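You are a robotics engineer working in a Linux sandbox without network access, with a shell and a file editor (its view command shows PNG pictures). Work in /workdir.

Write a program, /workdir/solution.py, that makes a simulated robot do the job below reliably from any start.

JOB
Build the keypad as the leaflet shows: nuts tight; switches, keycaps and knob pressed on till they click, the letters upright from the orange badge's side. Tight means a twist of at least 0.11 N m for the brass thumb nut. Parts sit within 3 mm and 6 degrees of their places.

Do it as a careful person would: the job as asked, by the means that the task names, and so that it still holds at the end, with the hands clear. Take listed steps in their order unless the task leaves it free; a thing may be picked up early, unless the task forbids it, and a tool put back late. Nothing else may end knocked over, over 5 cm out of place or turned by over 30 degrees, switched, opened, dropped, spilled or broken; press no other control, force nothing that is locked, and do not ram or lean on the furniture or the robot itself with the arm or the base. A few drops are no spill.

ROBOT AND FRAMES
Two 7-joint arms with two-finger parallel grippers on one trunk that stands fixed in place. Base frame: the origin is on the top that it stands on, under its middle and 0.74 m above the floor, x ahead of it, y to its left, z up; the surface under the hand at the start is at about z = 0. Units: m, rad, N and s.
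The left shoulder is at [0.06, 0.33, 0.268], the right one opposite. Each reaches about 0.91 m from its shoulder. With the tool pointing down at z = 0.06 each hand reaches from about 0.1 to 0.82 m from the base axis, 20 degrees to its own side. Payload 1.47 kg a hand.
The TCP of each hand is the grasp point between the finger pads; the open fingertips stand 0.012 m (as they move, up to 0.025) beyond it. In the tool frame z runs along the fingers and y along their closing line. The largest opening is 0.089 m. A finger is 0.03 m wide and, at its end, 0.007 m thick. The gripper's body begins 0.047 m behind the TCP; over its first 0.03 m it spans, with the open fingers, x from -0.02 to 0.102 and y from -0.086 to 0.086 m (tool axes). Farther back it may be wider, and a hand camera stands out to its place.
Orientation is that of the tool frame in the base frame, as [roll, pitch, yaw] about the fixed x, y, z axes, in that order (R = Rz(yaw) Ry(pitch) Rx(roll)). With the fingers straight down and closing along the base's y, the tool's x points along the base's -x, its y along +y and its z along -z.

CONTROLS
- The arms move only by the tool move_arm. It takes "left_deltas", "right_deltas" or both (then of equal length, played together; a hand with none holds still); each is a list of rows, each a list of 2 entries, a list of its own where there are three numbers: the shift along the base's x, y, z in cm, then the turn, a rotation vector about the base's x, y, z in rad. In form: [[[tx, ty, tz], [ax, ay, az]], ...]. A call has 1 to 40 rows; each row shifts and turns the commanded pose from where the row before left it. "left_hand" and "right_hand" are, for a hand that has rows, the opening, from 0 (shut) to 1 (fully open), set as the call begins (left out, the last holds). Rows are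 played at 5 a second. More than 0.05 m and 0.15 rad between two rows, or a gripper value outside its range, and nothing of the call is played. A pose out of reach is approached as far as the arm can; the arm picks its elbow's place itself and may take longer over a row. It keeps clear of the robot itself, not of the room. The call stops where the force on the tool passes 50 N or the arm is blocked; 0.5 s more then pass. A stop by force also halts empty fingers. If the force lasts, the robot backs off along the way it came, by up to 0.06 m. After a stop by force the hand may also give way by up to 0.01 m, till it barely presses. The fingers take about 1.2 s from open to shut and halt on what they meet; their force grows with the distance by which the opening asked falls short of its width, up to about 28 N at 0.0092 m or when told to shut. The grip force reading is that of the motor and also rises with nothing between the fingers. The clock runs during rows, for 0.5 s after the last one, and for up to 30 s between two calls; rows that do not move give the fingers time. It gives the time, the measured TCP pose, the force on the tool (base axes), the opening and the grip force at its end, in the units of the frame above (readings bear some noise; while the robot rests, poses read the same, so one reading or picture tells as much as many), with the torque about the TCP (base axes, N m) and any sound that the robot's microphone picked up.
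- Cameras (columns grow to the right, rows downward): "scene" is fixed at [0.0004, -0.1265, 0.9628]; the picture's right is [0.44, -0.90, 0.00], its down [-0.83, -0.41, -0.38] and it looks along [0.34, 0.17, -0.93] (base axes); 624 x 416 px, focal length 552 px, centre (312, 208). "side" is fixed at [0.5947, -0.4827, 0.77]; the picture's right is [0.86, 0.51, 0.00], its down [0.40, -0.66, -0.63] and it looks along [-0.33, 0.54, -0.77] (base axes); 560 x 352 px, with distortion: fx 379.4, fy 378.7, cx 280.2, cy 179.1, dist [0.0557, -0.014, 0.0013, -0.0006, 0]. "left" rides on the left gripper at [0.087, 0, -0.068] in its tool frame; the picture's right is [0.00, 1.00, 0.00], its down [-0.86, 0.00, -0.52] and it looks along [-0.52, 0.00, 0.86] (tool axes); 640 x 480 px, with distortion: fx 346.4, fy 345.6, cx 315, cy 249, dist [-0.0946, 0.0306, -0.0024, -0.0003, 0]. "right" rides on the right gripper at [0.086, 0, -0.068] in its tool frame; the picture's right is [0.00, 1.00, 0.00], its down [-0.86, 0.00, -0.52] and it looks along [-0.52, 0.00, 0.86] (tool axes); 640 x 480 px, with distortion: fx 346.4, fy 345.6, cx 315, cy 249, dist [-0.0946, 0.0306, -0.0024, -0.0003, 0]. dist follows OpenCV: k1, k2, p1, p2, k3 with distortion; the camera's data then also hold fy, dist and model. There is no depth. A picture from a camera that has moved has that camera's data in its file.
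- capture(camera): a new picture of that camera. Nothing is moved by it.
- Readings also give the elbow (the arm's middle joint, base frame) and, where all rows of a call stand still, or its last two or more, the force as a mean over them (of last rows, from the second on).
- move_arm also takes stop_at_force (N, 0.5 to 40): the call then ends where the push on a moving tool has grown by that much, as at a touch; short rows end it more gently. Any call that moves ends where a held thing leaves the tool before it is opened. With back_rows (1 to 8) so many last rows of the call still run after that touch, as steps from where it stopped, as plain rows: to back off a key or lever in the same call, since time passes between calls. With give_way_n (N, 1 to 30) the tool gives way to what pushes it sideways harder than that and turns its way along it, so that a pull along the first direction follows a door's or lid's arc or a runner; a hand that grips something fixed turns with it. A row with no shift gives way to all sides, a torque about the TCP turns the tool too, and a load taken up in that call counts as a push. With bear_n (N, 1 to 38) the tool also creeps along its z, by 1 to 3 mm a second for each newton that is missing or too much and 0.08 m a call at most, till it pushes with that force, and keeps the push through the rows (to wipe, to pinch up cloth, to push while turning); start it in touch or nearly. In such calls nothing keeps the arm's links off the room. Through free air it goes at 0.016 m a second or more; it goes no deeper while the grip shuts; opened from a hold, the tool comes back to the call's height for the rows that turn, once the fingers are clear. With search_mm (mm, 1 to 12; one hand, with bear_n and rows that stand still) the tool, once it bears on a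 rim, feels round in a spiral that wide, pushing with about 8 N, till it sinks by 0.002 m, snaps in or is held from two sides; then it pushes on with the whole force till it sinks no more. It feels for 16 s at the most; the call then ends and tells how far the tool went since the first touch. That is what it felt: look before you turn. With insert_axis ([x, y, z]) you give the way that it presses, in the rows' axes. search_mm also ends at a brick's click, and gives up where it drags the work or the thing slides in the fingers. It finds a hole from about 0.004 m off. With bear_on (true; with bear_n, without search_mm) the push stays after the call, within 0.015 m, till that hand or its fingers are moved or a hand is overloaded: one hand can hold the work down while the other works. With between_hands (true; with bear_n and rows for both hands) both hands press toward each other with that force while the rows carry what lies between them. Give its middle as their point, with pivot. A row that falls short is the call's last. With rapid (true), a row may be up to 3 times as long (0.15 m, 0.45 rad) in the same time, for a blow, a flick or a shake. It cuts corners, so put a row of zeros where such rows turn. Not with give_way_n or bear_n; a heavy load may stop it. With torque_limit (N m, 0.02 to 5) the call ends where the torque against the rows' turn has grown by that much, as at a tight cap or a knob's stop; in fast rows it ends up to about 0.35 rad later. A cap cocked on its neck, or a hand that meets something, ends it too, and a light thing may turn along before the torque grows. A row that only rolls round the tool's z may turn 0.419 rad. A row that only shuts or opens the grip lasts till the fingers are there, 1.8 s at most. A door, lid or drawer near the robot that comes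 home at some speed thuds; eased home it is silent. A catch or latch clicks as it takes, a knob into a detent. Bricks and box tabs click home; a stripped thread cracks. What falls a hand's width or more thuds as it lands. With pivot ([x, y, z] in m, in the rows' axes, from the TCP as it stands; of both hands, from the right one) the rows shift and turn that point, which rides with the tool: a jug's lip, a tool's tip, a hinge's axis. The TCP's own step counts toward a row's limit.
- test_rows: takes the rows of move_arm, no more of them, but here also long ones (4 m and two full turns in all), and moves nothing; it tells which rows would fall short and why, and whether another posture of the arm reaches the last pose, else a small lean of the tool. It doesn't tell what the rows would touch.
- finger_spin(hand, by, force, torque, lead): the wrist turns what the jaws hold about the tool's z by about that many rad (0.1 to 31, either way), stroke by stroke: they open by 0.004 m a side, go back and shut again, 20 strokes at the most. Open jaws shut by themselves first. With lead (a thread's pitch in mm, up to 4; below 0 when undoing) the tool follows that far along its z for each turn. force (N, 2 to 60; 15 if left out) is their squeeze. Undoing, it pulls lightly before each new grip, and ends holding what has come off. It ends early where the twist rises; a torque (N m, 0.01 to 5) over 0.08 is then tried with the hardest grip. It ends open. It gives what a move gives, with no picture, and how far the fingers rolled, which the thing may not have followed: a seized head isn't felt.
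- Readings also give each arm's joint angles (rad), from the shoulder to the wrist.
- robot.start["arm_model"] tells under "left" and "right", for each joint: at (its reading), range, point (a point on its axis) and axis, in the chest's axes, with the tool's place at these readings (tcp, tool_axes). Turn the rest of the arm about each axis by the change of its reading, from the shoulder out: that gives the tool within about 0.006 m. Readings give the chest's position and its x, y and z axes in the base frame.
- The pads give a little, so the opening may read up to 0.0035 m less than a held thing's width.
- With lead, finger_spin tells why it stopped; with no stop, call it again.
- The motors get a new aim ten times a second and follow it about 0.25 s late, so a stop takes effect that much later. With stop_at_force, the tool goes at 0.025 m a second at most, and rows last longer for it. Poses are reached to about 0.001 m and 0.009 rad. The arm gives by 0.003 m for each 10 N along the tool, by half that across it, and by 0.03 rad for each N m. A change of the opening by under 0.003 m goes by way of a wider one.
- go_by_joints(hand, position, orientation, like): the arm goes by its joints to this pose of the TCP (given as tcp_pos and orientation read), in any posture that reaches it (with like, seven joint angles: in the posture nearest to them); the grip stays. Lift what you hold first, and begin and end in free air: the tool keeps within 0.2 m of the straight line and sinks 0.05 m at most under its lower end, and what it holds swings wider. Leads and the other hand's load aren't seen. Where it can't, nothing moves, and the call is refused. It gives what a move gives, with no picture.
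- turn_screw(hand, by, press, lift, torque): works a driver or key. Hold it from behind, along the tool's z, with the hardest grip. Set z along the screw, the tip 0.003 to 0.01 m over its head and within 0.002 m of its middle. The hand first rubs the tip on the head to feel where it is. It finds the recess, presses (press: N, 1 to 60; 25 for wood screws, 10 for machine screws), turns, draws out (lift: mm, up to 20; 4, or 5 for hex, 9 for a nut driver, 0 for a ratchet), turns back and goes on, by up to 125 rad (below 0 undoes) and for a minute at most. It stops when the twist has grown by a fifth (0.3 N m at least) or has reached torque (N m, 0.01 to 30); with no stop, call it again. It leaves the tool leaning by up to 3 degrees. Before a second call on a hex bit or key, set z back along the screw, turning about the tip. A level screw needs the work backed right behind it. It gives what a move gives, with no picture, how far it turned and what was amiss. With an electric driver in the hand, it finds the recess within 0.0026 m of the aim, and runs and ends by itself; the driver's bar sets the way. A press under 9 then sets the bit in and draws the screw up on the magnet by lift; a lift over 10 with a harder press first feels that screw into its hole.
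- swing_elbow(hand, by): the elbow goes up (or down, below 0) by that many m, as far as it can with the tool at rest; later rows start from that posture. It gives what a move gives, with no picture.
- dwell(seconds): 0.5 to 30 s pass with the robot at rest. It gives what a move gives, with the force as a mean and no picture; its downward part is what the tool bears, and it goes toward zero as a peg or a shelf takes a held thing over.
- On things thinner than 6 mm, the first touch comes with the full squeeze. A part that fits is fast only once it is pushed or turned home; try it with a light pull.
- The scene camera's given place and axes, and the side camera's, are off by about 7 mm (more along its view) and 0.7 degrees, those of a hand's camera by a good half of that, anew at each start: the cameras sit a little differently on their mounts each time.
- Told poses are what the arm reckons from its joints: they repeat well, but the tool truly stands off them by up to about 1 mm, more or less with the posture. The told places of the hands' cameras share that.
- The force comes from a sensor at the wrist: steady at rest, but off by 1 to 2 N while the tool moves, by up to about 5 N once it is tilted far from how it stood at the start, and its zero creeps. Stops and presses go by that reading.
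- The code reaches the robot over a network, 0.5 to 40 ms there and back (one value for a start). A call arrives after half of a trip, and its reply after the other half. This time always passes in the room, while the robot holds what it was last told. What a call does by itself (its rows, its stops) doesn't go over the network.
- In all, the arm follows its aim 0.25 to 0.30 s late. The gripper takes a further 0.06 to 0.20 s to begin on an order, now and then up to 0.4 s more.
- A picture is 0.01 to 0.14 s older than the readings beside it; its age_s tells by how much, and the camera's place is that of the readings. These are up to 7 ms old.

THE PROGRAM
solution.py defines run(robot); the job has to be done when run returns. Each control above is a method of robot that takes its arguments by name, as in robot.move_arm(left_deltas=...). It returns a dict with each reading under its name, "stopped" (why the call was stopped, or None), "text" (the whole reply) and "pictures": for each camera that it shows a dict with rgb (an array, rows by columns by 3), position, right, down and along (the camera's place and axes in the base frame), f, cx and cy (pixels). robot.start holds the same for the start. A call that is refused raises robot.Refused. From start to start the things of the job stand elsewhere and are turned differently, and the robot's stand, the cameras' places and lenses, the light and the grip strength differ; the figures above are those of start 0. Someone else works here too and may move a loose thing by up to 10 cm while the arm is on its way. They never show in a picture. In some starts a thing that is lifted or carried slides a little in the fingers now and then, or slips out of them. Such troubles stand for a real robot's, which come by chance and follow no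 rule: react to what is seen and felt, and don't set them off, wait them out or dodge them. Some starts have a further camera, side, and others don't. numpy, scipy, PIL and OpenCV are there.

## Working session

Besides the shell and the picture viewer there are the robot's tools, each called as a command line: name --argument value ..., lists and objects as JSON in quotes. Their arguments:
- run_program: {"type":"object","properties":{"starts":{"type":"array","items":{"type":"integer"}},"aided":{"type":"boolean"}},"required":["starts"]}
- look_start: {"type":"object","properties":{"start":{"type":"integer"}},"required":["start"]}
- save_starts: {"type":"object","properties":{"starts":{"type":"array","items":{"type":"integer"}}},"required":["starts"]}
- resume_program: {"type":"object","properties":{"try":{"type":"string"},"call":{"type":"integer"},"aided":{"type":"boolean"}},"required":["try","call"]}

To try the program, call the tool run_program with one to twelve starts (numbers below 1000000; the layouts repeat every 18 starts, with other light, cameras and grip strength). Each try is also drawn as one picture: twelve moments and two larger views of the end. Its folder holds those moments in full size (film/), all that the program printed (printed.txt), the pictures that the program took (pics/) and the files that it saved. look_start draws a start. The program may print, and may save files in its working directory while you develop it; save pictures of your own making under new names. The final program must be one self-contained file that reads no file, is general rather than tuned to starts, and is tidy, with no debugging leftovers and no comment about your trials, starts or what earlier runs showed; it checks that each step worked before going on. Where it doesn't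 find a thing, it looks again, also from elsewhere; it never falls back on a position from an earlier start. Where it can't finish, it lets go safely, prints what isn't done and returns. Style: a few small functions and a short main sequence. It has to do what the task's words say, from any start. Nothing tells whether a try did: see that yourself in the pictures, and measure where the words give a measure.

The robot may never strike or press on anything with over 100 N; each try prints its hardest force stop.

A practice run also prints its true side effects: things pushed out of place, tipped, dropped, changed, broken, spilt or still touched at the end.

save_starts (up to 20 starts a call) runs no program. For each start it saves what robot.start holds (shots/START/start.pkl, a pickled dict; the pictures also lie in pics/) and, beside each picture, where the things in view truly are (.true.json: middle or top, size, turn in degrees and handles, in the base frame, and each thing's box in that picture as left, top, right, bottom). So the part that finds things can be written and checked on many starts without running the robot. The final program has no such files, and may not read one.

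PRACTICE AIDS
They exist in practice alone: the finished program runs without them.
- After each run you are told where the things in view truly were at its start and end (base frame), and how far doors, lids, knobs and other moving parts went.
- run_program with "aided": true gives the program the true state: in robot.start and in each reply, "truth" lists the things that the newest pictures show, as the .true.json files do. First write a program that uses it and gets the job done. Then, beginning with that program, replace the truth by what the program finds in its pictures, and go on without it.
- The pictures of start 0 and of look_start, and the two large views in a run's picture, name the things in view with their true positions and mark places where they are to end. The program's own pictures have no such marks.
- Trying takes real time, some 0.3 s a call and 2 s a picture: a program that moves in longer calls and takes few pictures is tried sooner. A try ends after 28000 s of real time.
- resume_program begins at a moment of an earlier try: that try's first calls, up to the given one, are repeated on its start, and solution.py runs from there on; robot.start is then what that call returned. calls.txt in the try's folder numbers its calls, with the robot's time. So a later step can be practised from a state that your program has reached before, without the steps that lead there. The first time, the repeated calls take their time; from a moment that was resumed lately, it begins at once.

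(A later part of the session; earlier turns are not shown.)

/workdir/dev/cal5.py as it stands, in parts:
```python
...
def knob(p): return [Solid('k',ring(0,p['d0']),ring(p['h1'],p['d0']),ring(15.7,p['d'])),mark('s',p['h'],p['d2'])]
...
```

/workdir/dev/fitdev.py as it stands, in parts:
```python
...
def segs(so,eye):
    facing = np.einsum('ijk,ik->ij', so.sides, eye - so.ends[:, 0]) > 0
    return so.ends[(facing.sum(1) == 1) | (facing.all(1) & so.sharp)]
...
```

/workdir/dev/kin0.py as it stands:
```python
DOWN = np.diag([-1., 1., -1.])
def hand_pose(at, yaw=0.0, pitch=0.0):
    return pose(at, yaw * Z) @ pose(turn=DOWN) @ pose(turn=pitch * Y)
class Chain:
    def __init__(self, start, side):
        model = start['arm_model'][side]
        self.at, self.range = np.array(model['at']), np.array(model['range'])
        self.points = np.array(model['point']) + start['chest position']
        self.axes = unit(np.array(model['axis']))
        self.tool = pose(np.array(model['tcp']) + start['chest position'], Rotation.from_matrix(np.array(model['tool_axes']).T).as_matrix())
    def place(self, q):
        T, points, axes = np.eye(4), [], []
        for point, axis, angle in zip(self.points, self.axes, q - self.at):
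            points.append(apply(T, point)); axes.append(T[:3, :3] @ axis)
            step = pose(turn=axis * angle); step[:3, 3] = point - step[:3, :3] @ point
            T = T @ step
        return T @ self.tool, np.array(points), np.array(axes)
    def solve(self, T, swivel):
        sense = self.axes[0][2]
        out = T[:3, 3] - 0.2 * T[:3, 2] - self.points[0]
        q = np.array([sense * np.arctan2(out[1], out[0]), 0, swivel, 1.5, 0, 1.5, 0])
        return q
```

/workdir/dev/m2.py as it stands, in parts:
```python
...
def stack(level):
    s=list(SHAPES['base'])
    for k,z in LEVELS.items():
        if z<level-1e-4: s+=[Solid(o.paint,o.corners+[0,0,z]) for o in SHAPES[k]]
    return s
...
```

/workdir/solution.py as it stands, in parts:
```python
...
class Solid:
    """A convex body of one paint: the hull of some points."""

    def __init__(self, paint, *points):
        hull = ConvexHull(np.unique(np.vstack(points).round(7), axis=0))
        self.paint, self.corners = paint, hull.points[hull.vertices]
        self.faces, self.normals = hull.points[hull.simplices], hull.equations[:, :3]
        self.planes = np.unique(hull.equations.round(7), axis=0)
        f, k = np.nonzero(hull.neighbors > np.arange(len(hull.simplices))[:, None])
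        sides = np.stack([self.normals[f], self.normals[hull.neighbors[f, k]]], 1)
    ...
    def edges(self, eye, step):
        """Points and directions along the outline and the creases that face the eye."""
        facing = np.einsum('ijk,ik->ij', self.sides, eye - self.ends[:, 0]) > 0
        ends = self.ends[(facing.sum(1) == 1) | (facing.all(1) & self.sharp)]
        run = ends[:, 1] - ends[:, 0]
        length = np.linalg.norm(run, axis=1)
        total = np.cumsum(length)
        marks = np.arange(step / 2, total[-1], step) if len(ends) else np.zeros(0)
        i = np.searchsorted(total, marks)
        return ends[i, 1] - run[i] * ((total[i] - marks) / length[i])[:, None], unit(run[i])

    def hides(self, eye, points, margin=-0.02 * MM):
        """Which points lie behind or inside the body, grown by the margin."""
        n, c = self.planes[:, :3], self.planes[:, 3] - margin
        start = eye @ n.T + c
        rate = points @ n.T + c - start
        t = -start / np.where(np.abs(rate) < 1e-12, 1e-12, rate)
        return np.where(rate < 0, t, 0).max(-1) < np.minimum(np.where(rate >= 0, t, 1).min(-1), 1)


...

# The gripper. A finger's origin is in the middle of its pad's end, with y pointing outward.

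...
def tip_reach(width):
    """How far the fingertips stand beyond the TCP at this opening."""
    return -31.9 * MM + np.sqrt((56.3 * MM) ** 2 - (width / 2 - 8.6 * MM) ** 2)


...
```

```bash
cd /workdir; mkdir -p old; cp dev/*.py old/; rm dev/e[0-9]*.py dev/cal*.py dev/ba.py dev/base0.py dev/kin0.py dev/m[0-2].py dev/fitdev.py
cat > dev/p1_geometry.py <<'E'
"""Builds the shortcut keypad: foam, circuit board, plate, nuts, switches, keycaps and knob."""
import cv2
import numpy as np
from numpy.linalg import inv, norm
from scipy.spatial import ConvexHull
from scipy.spatial.transform import Rotation

MM, DEG = 0.001, np.pi / 180
X, Y, Z = np.eye(3)


class Trouble(Exception):
    """A step did not work out."""


# ------------------------------------------------------------------ poses (most take whole stacks)

def pose(at=(0, 0, 0), turn=(0, 0, 0)):
    """A 4x4 pose from a place and a rotation vector."""
    at, turn = np.broadcast_arrays(np.asarray(at, float), np.asarray(turn, float))
    T = np.zeros(at.shape[:-1] + (4, 4))
    T[..., :3, :3] = Rotation.from_rotvec(turn.reshape(-1, 3).copy()).as_matrix().reshape(at.shape + (3,))
    T[..., :3, 3], T[..., 3, 3] = at, 1
    return T


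def along(axis, length):
    return pose(np.multiply.outer(length, axis))


def about(axis, angle):
    return pose(turn=np.multiply.outer(angle, axis))


def with_axes(at, axes):
    return pose(at, Rotation.from_matrix(np.transpose(axes)).as_rotvec())


def apply(T, points):
    moved = np.atleast_2d(points) @ np.swapaxes(T[..., :3, :3], -1, -2) + T[..., None, :3, 3]
    return moved if np.ndim(points) > 1 else moved[..., 0, :]


def turn_between(A, B):
    return Rotation.from_matrix(B[..., :3, :3] @ np.swapaxes(A[..., :3, :3], -1, -2)).as_rotvec()


def tilt(T):
    return np.arccos(np.clip(T[..., 2, 2], -1, 1))


def level(T):
    """The same pose with its z axis set plumb."""
    return pose(T[:3, 3], np.arctan2(T[1, 0] - T[0, 1], T[0, 0] + T[1, 1]) * Z)


def unit(v):
    return v / np.maximum(norm(v, axis=-1, keepdims=True), 1e-12)


def grid(*axes):
    return np.stack(np.meshgrid(*axes, indexing='ij'), -1).reshape(-1, len(axes))


def turns(count):
    return np.arange(count) * 2 * np.pi / count


DOWN = about(Y, np.pi)


# ------------------------------------------------------------------ shapes (given in mm)

def ring(z, w, d=None, corner=0.0, at=(0, 0)):
    """A rounded rectangle w by d at height z; a circle if d is None."""
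    if d is None:
        xy = w / 2 * 1.004 * np.c_[np.cos(turns(24)), np.sin(turns(24))]
    else:
        xy = np.array([(sx * (w / 2 - corner + corner * np.cos(a)), sy * (d / 2 - corner + corner * np.sin(a)))
                       for sx in (-1, 1) for sy in (-1, 1) for a in np.linspace(0, np.pi / 2, 4)])
    return np.c_[xy + at, np.full(len(xy), z)] * MM


class Solid:
    """A convex body of one paint: the hull of some points."""

    def __init__(self, paint, *points):
        hull = ConvexHull(np.unique(np.vstack(points).round(7), axis=0))
        self.paint, self.corners = paint, hull.points[hull.vertices]
        self.middle, self.half = (hull.max_bound + hull.min_bound) / 2, (hull.max_bound - hull.min_bound) / 2
        self.faces, self.normals = hull.points[hull.simplices], hull.equations[:, :3]
        self.planes = np.unique(hull.equations.round(6), axis=0)
        f, k = np.nonzero(hull.neighbors > np.arange(len(hull.simplices))[:, None])
        sides = np.stack([self.normals[f], self.normals[hull.neighbors[f, k]]], 1)
        ends = np.stack([self.faces[f, (k + 1) % 3], self.faces[f, (k + 2) % 3]], 1)
        bend = (sides[:, 0] * sides[:, 1]).sum(1)
        self.sides, self.ends, self.sharp = sides[bend < 0.9999], ends[bend < 0.9999], bend[bend < 0.9999] < 0.8

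    def edges(self, eye, step):
        """Points and directions along the outline and the creases that face the eye."""
        facing = np.einsum('ijk,ik->ij', self.sides, eye - self.ends[:, 0]) > 0
        ends = self.ends[(facing.sum(1) == 1) | (facing.all(1) & self.sharp)]
        run = ends[:, 1] - ends[:, 0]
        length = norm(run, axis=1)
        total = np.cumsum(length)
        marks = np.arange(step / 2, length.sum(), step)
        i = np.searchsorted(total, marks).clip(max=len(total) - 1)
        return ends[i, 1] - run[i] * ((total[i] - marks) / length[i])[:, None], unit(run[i])

    def surface(self, step):
        """Points all over the faces, about a step apart, and their normals."""
        a, sides = self.faces[:, 0], self.faces[:, 1:] - self.faces[:, :1]
        total = np.cumsum(norm(np.cross(sides[:, 0], sides[:, 1]), axis=1) / 2) / step ** 2
        marks = np.arange(0.5, total[-1])
        i, uv = np.searchsorted(total, marks), np.outer(marks, [0.7549, 0.5698]) % 1
        uv = np.where(uv.sum(1, keepdims=True) > 1, 1 - uv, uv)
        return a[i] + np.einsum('ij,ijk->ik', uv, sides[i]), self.normals[i]

    def distance(self, points, within):
        """At least how far the points lie outside the body; worked out closely only within that reach."""
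        out = np.abs(points - self.middle) - self.half
        out = norm(np.maximum(out, 0), axis=-1) + np.minimum(out.max(-1), 0)
        near = out < within
        out[near] = np.maximum(out[near], (points[near] @ self.planes[:, :3].T + self.planes[:, 3]).max(-1))
        return out

    def hides(self, eye, points, margin=-0.02 * MM):
        """Which points lie behind or inside the body, grown by the margin."""
        n, c = self.planes[:, :3], self.planes[:, 3] - margin
        start = eye @ n.T + c
        rate = points @ n.T + c - start
        t = -start / np.where(np.abs(rate) < 1e-12, 1e-12, rate)
        return np.where(rate < 0, t, 0).max(-1) < np.minimum(np.where(rate >= 0, t, 1).min(-1), 1)


def prism(paint, z0, z1, *outline, **where):
    return Solid(paint, ring(z0, *outline, **where), ring(z1, *outline, **where))


def mark(paint, z, *outline, **where):
    """A hole or an inlay in a face at height z."""
    return prism(paint, z - 0.015, z + 0.015, *outline, **where)


def strip(paint, thickness):
    return [prism(paint, 0, thickness, 196, 42, 3)] + [mark('hole', thickness, 5.5, at=at) for at in STUDS]


def keycap(paint):
    return [Solid(paint, ring(0, 18, 18, 1.3), ring(8.5, 17.5, 17.5, 1.6), ring(12, 15.2, 15.2, 1.7)),
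            mark('hole', 0, 5.6, 5.6)]


def finger_plate(y0, y1, y1_behind, width, z0, z1, corner):
    pad = ring(y0, width, z0 - z1, corner, at=(0, (z0 + z1) / 2))[:, [0, 2, 1]]
    back = pad.copy()
    back[:, 1] = np.interp(pad[:, 2] / MM, [z1, z0], [y1_behind, y1]) * MM
    return Solid('finger', pad, back)


# A thing's origin is in the middle of its underside; x is the reading direction and y points away from the badge.
STUDS, KEYS, SHAFT = [(-87, 7), (87, 7)], [(-58 + 21 * i, 0) for i in range(5)], (55, 0)
CAPS = ['red', 'green', 'yellow', 'blue', 'white']
SHAPES = {
    'base': [prism('metal', 0, 10.8, 199.6, 51.4, 4)]
            + [Solid('metal', ring(11, 4.8, at=at), ring(25.5, 4.8, at=at), ring(26.6, 3, at=at)) for at in STUDS],
    'foam': strip('foam', 3),
    'circuit': strip('circuit', 1.6) + [prism('metal', 1.6, 5.8, 12, 12, at=SHAFT), prism('metal', 5.8, 19, 6, at=SHAFT)],
    'plate': strip('purple', 5) + [mark('hole', 5, 14, 14, at=at) for at in KEYS] + [mark('hole', 5, 14.7, 14.7, at=SHAFT)],
    'nut': [prism('brass', 0, 3, 12.5), Solid('brass', ring(3, 17.7), ring(9.8, 17.7), ring(10.6, 16)),
            mark('hole', 10.6, 5.6), mark('hole', 0, 5.6)],
    'switch': [prism('black', 0, 4.5, 13.7, 13.7), prism('black', 4.5, 4.8, 14.7, 14.7),
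               Solid('grey', ring(4.8, 14.7, 14.7, 1), ring(9.9, 13.8, 13.8, 1), ring(10.7, 12.4, 12.4, 1)),
               prism('stem', 10.7, 11.2, 6.3, 6.3), prism('stem', 11.2, 15.8, 3.6, 3.6, 1.5)],
    'knob': [Solid('black', ring(0, 19.5), ring(14.3, 19.5), ring(15.8, 17.4)), mark('silver', 15.9, 16.2),
             mark('hole', 0, 6.5)],
    **{colour: keycap(colour) for colour in CAPS},
    'board': [prism('wood', 0, 8, 560, 250, 8)] + [prism('wood', 8, 17, 6, 26, at=(x, 90)) for x in (-125, -15, 95, 205)]
             + [prism('wood', 8, 17, 26, 6, at=(-238, y)) for y in (-43, 67)],
    'leaflet': [Solid('paper', ring(0, 422, 200, at=(0, 97)), ring(262, 422, 3, at=(0, 149)))],
}

# The robot's camera stand and the columns of its arms, in the base frame.
TRUNK = [prism('robot', 0, 45, 102), prism('robot', 45, 92, 72), prism('robot', 90, 106, 190, 58, 6, at=(-22, 0)),
         Solid('robot', ring(100, 36, at=(-2, 0)), ring(700, 36, at=(-150, 0)))]
TRUNK += [prism('robot', 0, top, w, at=(60, y)) for y in (-330, 330) for top, w in ((12, 127), (330, 96))]

# A finger's origin is in the middle of its pad's end, with y pointing outward.
FINGER = [finger_plate(0, 2, 2, 28, -1, -37.1, 0.6), finger_plate(2, 6.7, 8.35, 32.6, 0, -38, 3),
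          finger_plate(5, 13.85, 13.95, 16.9, -11.1, -45, 0.3),
          Solid('finger', *[ring(x, 11.9, at=(10.95, -45.4))[:, [2, 0, 1]] for x in (-13.8, 13.8)])]
LINKAGE = Solid('finger', np.array([(x, y, z) for x in (-15, 15) for y, z in
                                    ((3, -44), (18, -45), (42, -58), (42, -85), (-12, -85))]) * MM)
OPEN = 88.9 * MM


def tip_reach(width):
    """How far the fingertips stand beyond the TCP at this opening."""
    return -31.9 * MM + np.sqrt((56.3 * MM) ** 2 - (width / 2 - 8.6 * MM) ** 2)


def finger_poses(width):
    return about(Z, turns(2)) @ pose([0, width / 2, tip_reach(width)])


def balls(points, radius):
    return np.c_[points, np.full(len(points), radius)]


def hand_balls(width):
    """Balls (x, y, z, radius) in the tool frame that cover the hand, with a margin where it is bulky."""
    finger = np.vstack([grid(np.linspace(-15.7, 15.7, 8), [0, 7], [0, -4, -9, -15, -22, -30]),
                        grid([-8, 0, 8], [14], [-11, -16, -22, -30])]) * MM
    side = width / MM * 0.35 + 40
    body = [balls(grid([0], [-side, side], [-62, -85]), 21), balls(grid([0], [8 - side, side - 8], [-48]), 19),
            balls(grid([0], [-22, 22], [-78, -105, -130]), 39), balls(grid([-40], [-12, 12], [-100]), 25),
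            balls(np.array([(90, 0, -80), (88, 0, -95), (60, 0, -115)]), 25), balls(grid([0], [0], [-165, -205, -240]), 53)]
    return np.vstack([balls(apply(finger_poses(width), finger).reshape(-1, 3), 0), np.vstack(body) * MM])
E
cat > dev/p4_arm.py <<'E'


# ------------------------------------------------------------------ arms

class Arm:
    """The kinematics of one arm, for a whole stack of postures at once."""

    def __init__(self, start, side):
        model, chest = start['arm_model'][side], np.array(start['chest position'])
        self.at, self.range = np.array(model['at']), np.array(model['range'])
        self.points, self.axes = model['point'] + chest, unit(np.array(model['axis']))
        self.tool = with_axes(model['tcp'] + chest, model['tool_axes'])

    def place(self, q):
        """The tool's pose, a point on each joint's axis and that axis."""
        T, points, axes = np.tile(np.eye(4), (len(q), 1, 1)), [], []
        for point, axis, angle in zip(self.points, self.axes, (q - self.at).T):
            points.append(apply(T, point))
            axes.append(T[:, :3, :3] @ axis)
            T = T @ pose(point) @ about(axis, angle) @ pose(-point)
        return T @ self.tool, np.stack(points, 1), np.stack(axes, 1)

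    def solve(self, T, swivel=0.0):
        """Postures with the elbow up for these tool poses, and how far each is from a joint's limit."""
        out = T[:, :3, 3] - 0.2 * T[:, :3, 2] - self.points[0]
        q = np.tile([0, 0, swivel, 2.0, 0, 1.14, 0], (len(T), 1))
        q[:, 0] = self.axes[0, 2] * np.arctan2(out[:, 1], out[:, 0])
        now, _, axes = self.place(q)
        q[:, 6] = np.arctan2((np.cross(now[:, :3, 0], T[:, :3, 0]) * axes[:, 6]).sum(1), (now * T)[:, :3, 0].sum(1))
        for _ in range(14):
            now, points, axes = self.place(q)
            error = np.c_[T[:, :3, 3] - now[:, :3, 3], 0.3 * turn_between(now, T)]
            J = np.concatenate([np.cross(axes, now[:, None, :3, 3] - points), 0.3 * axes], 2)
            J[:, 2] = 0
            step = (J @ np.linalg.solve(J.swapaxes(1, 2) @ J + 1e-4 * np.eye(6), error[..., None]))[..., 0]
            q = q + step / np.maximum(1, np.abs(step).max(1, keepdims=True) / 0.5)
        q[:, [0, 4, 6]] = (q[:, [0, 4, 6]] + np.pi) % (2 * np.pi) - np.pi
        spare = np.minimum(q - self.range[:, 0], self.range[:, 1] - q).min(1)
        return q, np.where(norm(error, axis=1) < MM, spare, -1)

    def balls(self, q):
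        """Balls over the elbow, the forearm and the wrist."""
        points = self.place(q)[1]
        forearm = points[:, 3:4] + np.linspace(0, 1, 5)[:, None] * (points[:, 5:6] - points[:, 3:4])
        centres = np.concatenate([points[:, 2:3], forearm], 1)
        return np.concatenate([centres, np.full(centres.shape[:2] + (1,), 0.065)], 2)
E
cat > dev/t.py <<'E'
exec(open('/workdir/dev/load.py').read())
st=pickle.load(open(f'/workdir/shots/12/start.pkl','rb'))
A=Arm(st,'right')
# reach near own base: radial direction +y (az 90) ; camera direction relative to outward radial; lean: + = camera up
for r in (0.075,0.09,0.11,0.13,0.16,0.19):
  print('r',r)
  for cam in (0,30,60,90,120,150):
    row=[]
    leans=np.array([-30,-20,-10,0,10,20,30,40,50])*DEG
    az=70*DEG
    c=np.array([0.06+r*np.cos(az),-0.33+r*np.sin(az),0.004])
    T=pose(c,(az+cam*DEG+np.pi)*Z)@DOWN@about(Y,leans)@along(Z,-0.022)
    t=time.time(); q,sp=A.solve(T); t=time.time()-t
    B=hand_balls(0.026); P=apply(T,B[:,:3])
    d=np.min([ (s.distance(P,0.1)-B[:,3]).min(1) for s in TRUNK],0)
    print('  cam',cam,' '.join(f'{l/DEG:3.0f}:{s:5.2f}/{x*1e3:3.0f}' for l,s,x in zip(leans,sp,d)))
print(t, T[-1,:3,0])
E
python3 dev/t.py
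```

```text
r 0.075
  cam 0 -30: 0.03/ -2 -20:-0.13/ -3 -10:-1.00/-15   0:-1.00/-36  10:-1.00/-71  20:-1.00/-98  30:-1.00/-82  40:-1.00/-64  50:-0.16/-65
  cam 30 -30: 0.01/ -4 -20:-0.15/ -6 -10:-1.00/-20   0:-1.00/-37  10:-1.00/-59  20:-1.00/-67  30:-1.00/-71  40:-0.33/-71  50:-0.11/-67
  cam 60 -30:-0.05/ -5 -20:-0.22/ -6 -10:-1.00/-17   0:-1.00/-30  10:-1.00/-44  20:-1.00/-53  30:-1.00/-52  40:-0.15/-46  50:-0.02/-38
  cam 90 -30:-0.17/-19 -20:-1.00/-30 -10:-1.00/-39   0:-1.00/-43  10:-1.00/-39  20:-1.00/-30  30:-0.17/-20  40:-0.01/-11  50:-0.02/ -5
  cam 120 -30:-1.00/-52 -20:-1.00/-53 -10:-1.00/-44   0:-1.00/-30  10:-1.00/-17  20:-0.22/ -8  30:-0.05/ -7  40: 0.03/ -5  50:-0.03/ -5
  cam 150 -30:-1.00/-71 -20:-1.00/-67 -10:-1.00/-59   0:-1.00/-35  10:-1.00/-35  20:-0.15/-32  30: 0.01/-19  40:-0.03/ -2  50:-0.05/ -2
r 0.09
  cam 0 -30: 0.08/ 13 -20:-0.08/ 12 -10:-0.28/ -1   0:-1.00/-21  10:-1.00/-56  20:-1.00/-100  30:-1.00/-97  40:-1.00/-71  50:-0.22/-64
  cam 30 -30: 0.06/  5 -20:-0.10/  4 -10:-0.30/ -5   0:-1.00/-23  10:-1.00/-46  20:-1.00/-56  30:-1.00/-64  40:-1.00/-64  50:-0.14/-64
  cam 60 -30:-0.01/  2 -20:-0.17/  2 -10:-1.00/ -3   0:-1.00/-15  10:-1.00/-30  20:-1.00/-39  30:-1.00/-40  40:-0.15/-39  50:-0.01/-34
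  cam 90 -30:-0.14/-10 -20:-0.33/-19 -10:-1.00/-26   0:-1.00/-28  10:-1.00/-25  20:-0.33/-19  30:-0.14/-10  40: 0.02/ -1  50:-0.00/  0
  cam 120 -30:-1.00/-40 -20:-1.00/-39 -10:-1.00/-30   0:-1.00/-16  10:-1.00/ -3  20:-0.17/  2  30:-0.01/  2  40: 0.05/  3  50:-0.01/  3
  cam 150 -30:-1.00/-64 -20:-1.00/-56 -10:-1.00/-45   0:-1.00/-27  10:-0.30/-28  20:-0.10/-20  30: 0.03/ -5  40:-0.02/  6  50:-0.04/  7
r 0.11
  cam 0 -30: 0.15/ 33 -20:-0.01/ 32 -10:-0.19/ 19   0:-1.00/ -2  10:-1.00/-36  20:-0.50/-80  30:-1.00/-97  40:-1.00/-91  50:-0.32/-68
  cam 30 -30: 0.12/ 24 -20:-0.03/ 23 -10:-0.20/ 15   0:-1.00/ -3  10:-1.00/-27  20:-1.00/-46  30:-1.00/-49  40:-1.00/-54  50:-0.18/-54
  cam 60 -30: 0.04/ 22 -20:-0.10/ 21 -10:-0.27/ 15   0:-1.00/  3  10:-1.00/-10  20:-1.00/-19  30:-0.37/-23  40:-0.14/-23  50: 0.01/-22
  cam 90 -30:-0.09/  5 -20:-0.24/ -1 -10:-1.00/ -6   0:-1.00/ -8  10:-1.00/ -6  20:-0.24/ -2  30:-0.09/  5  40: 0.05/ 12  50: 0.02/ 19
  cam 120 -30:-0.37/-23 -20:-1.00/-19 -10:-1.00/-10   0:-1.00/  3  10:-0.27/ 14  20:-0.10/ 21  30: 0.04/ 22  40: 0.07/ 23  50: 0.00/ 23
  cam 150 -30:-1.00/-49 -20:-1.00/-46 -10:-1.00/-27   0:-1.00/-18  10:-0.20/-13  20:-0.03/ -2  30: 0.04/ 15  40:-0.01/ 26  50:-0.03/ 27
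r 0.13
  cam 0 -30: 0.22/ 52 -20: 0.06/ 51 -10:-0.11/ 39   0:-0.35/ 18  10:-1.00/-16  20:-1.00/-60  30:-0.64/-100  40:-1.00/-91  50:-1.00/-88
  cam 30 -30: 0.19/ 30 -20: 0.03/ 35 -10:-0.13/ 35   0:-0.35/ 17  10:-1.00/ -8  20:-1.00/-32  30:-1.00/-36  40:-1.00/-42  50:-0.21/-44
  cam 60 -30: 0.10/ 31 -20:-0.04/ 41 -10:-0.18/ 33   0:-0.35/ 22  10:-1.00/  9  20:-1.00/  1  30:-0.28/ -4  40:-0.11/ -5  50: 0.03/ -5
  cam 90 -30:-0.04/ 22 -20:-0.17/ 17 -10:-0.28/ 13   0:-0.35/ 12  10:-0.28/ 13  20:-0.17/ 17  30:-0.04/ 22  40: 0.09/ 28  50: 0.04/ 22
  cam 120 -30:-0.28/ -5 -20:-1.00/  0 -10:-1.00/ 10   0:-0.35/ 22  10:-0.18/ 33  20:-0.04/ 40  30: 0.10/ 42  40: 0.08/ 43  50: 0.02/ 43
  cam 150 -30:-1.00/-36 -20:-1.00/-32 -10:-1.00/ -8   0:-0.35/ -4  10:-0.13/  4  20: 0.03/ 18  30: 0.05/ 34  40: 0.00/ 45  50:-0.02/ 47
r 0.16
  cam 0 -30: 0.32/ 52 -20: 0.16/ 67 -10:-0.00/ 68   0:-0.18/ 47  10:-1.00/ 14  20:-1.00/-30  30:-0.57/-72  40:-0.74/-92  50:-1.00/-87
  cam 30 -30: 0.29/ 13 -20: 0.13/ 13 -10:-0.02/ 26   0:-0.18/ 43  10:-1.00/ 21  20:-1.00/ -7  30:-1.00/-21  40:-1.00/-21  50:-0.22/-25
  cam 60 -30: 0.19/  6 -20: 0.06/ 20 -10:-0.07/ 39   0:-0.18/ 49  10:-0.26/ 39  20:-0.26/ 31  30:-0.18/ 24  40:-0.06/ 21  50: 0.05/ 21
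  cam 90 -30: 0.04/ 49 -20:-0.07/ 46 -10:-0.15/ 43   0:-0.18/ 42  10:-0.15/ 43  20:-0.07/ 46  30: 0.04/ 46  40: 0.16/ 44  50: 0.07/ 44
  cam 120 -30:-0.18/ 25 -20:-0.26/ 30 -10:-0.26/ 40   0:-0.18/ 49  10:-0.07/ 59  20: 0.06/ 61  30: 0.19/ 68  40: 0.11/ 73  50: 0.05/ 73
  cam 150 -30:-1.00/-21 -20:-1.00/ -7 -10:-1.00/ 13   0:-0.18/ 21  10:-0.02/ 32  20: 0.13/ 47  30: 0.06/ 64  40: 0.02/ 75  50:-0.01/ 76
r 0.19
  cam 0 -30: 0.42/ 39 -20: 0.26/ 50 -10: 0.10/ 65   0:-0.07/ 66  10:-0.24/ 44  20:-1.00/ -0  30:-0.52/-42  40:-0.70/-79  50:-0.86/-90
  cam 30 -30: 0.39/  8 -20: 0.23/  7 -10: 0.08/ 13   0:-0.07/ 27  10:-0.21/ 43  20:-0.37/ 20  30:-1.00/ -1  40:-1.00/ -6  50:-0.16/ -5
  cam 60 -30: 0.29/ -9 -20: 0.16/  1 -10: 0.03/ 16   0:-0.07/ 29  10:-0.13/ 45  20:-0.12/ 61  30:-0.07/ 52  40: 0.02/ 49  50: 0.07/ 36
  cam 90 -30: 0.13/ 31 -20: 0.04/ 39 -10:-0.04/ 52   0:-0.07/ 66  10:-0.04/ 67  20: 0.04/ 67  30: 0.13/ 67  40: 0.21/ 66  50: 0.10/ 70
  cam 120 -30:-0.07/ 54 -20:-0.12/ 60 -10:-0.13/ 62   0:-0.07/ 65  10: 0.03/ 73  20: 0.16/ 81  30: 0.23/ 86  40: 0.14/ 89  50: 0.08/ 91
  cam 150 -30:-1.00/ -0 -20:-0.37/ 20 -10:-0.21/ 38   0:-0.07/ 47  10: 0.08/ 60  20: 0.14/ 59  30: 0.07/ 60  40: 0.03/ 61  50: 0.01/ 67
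0.007125139236450195 [-0.492 -0.413  0.766]
```

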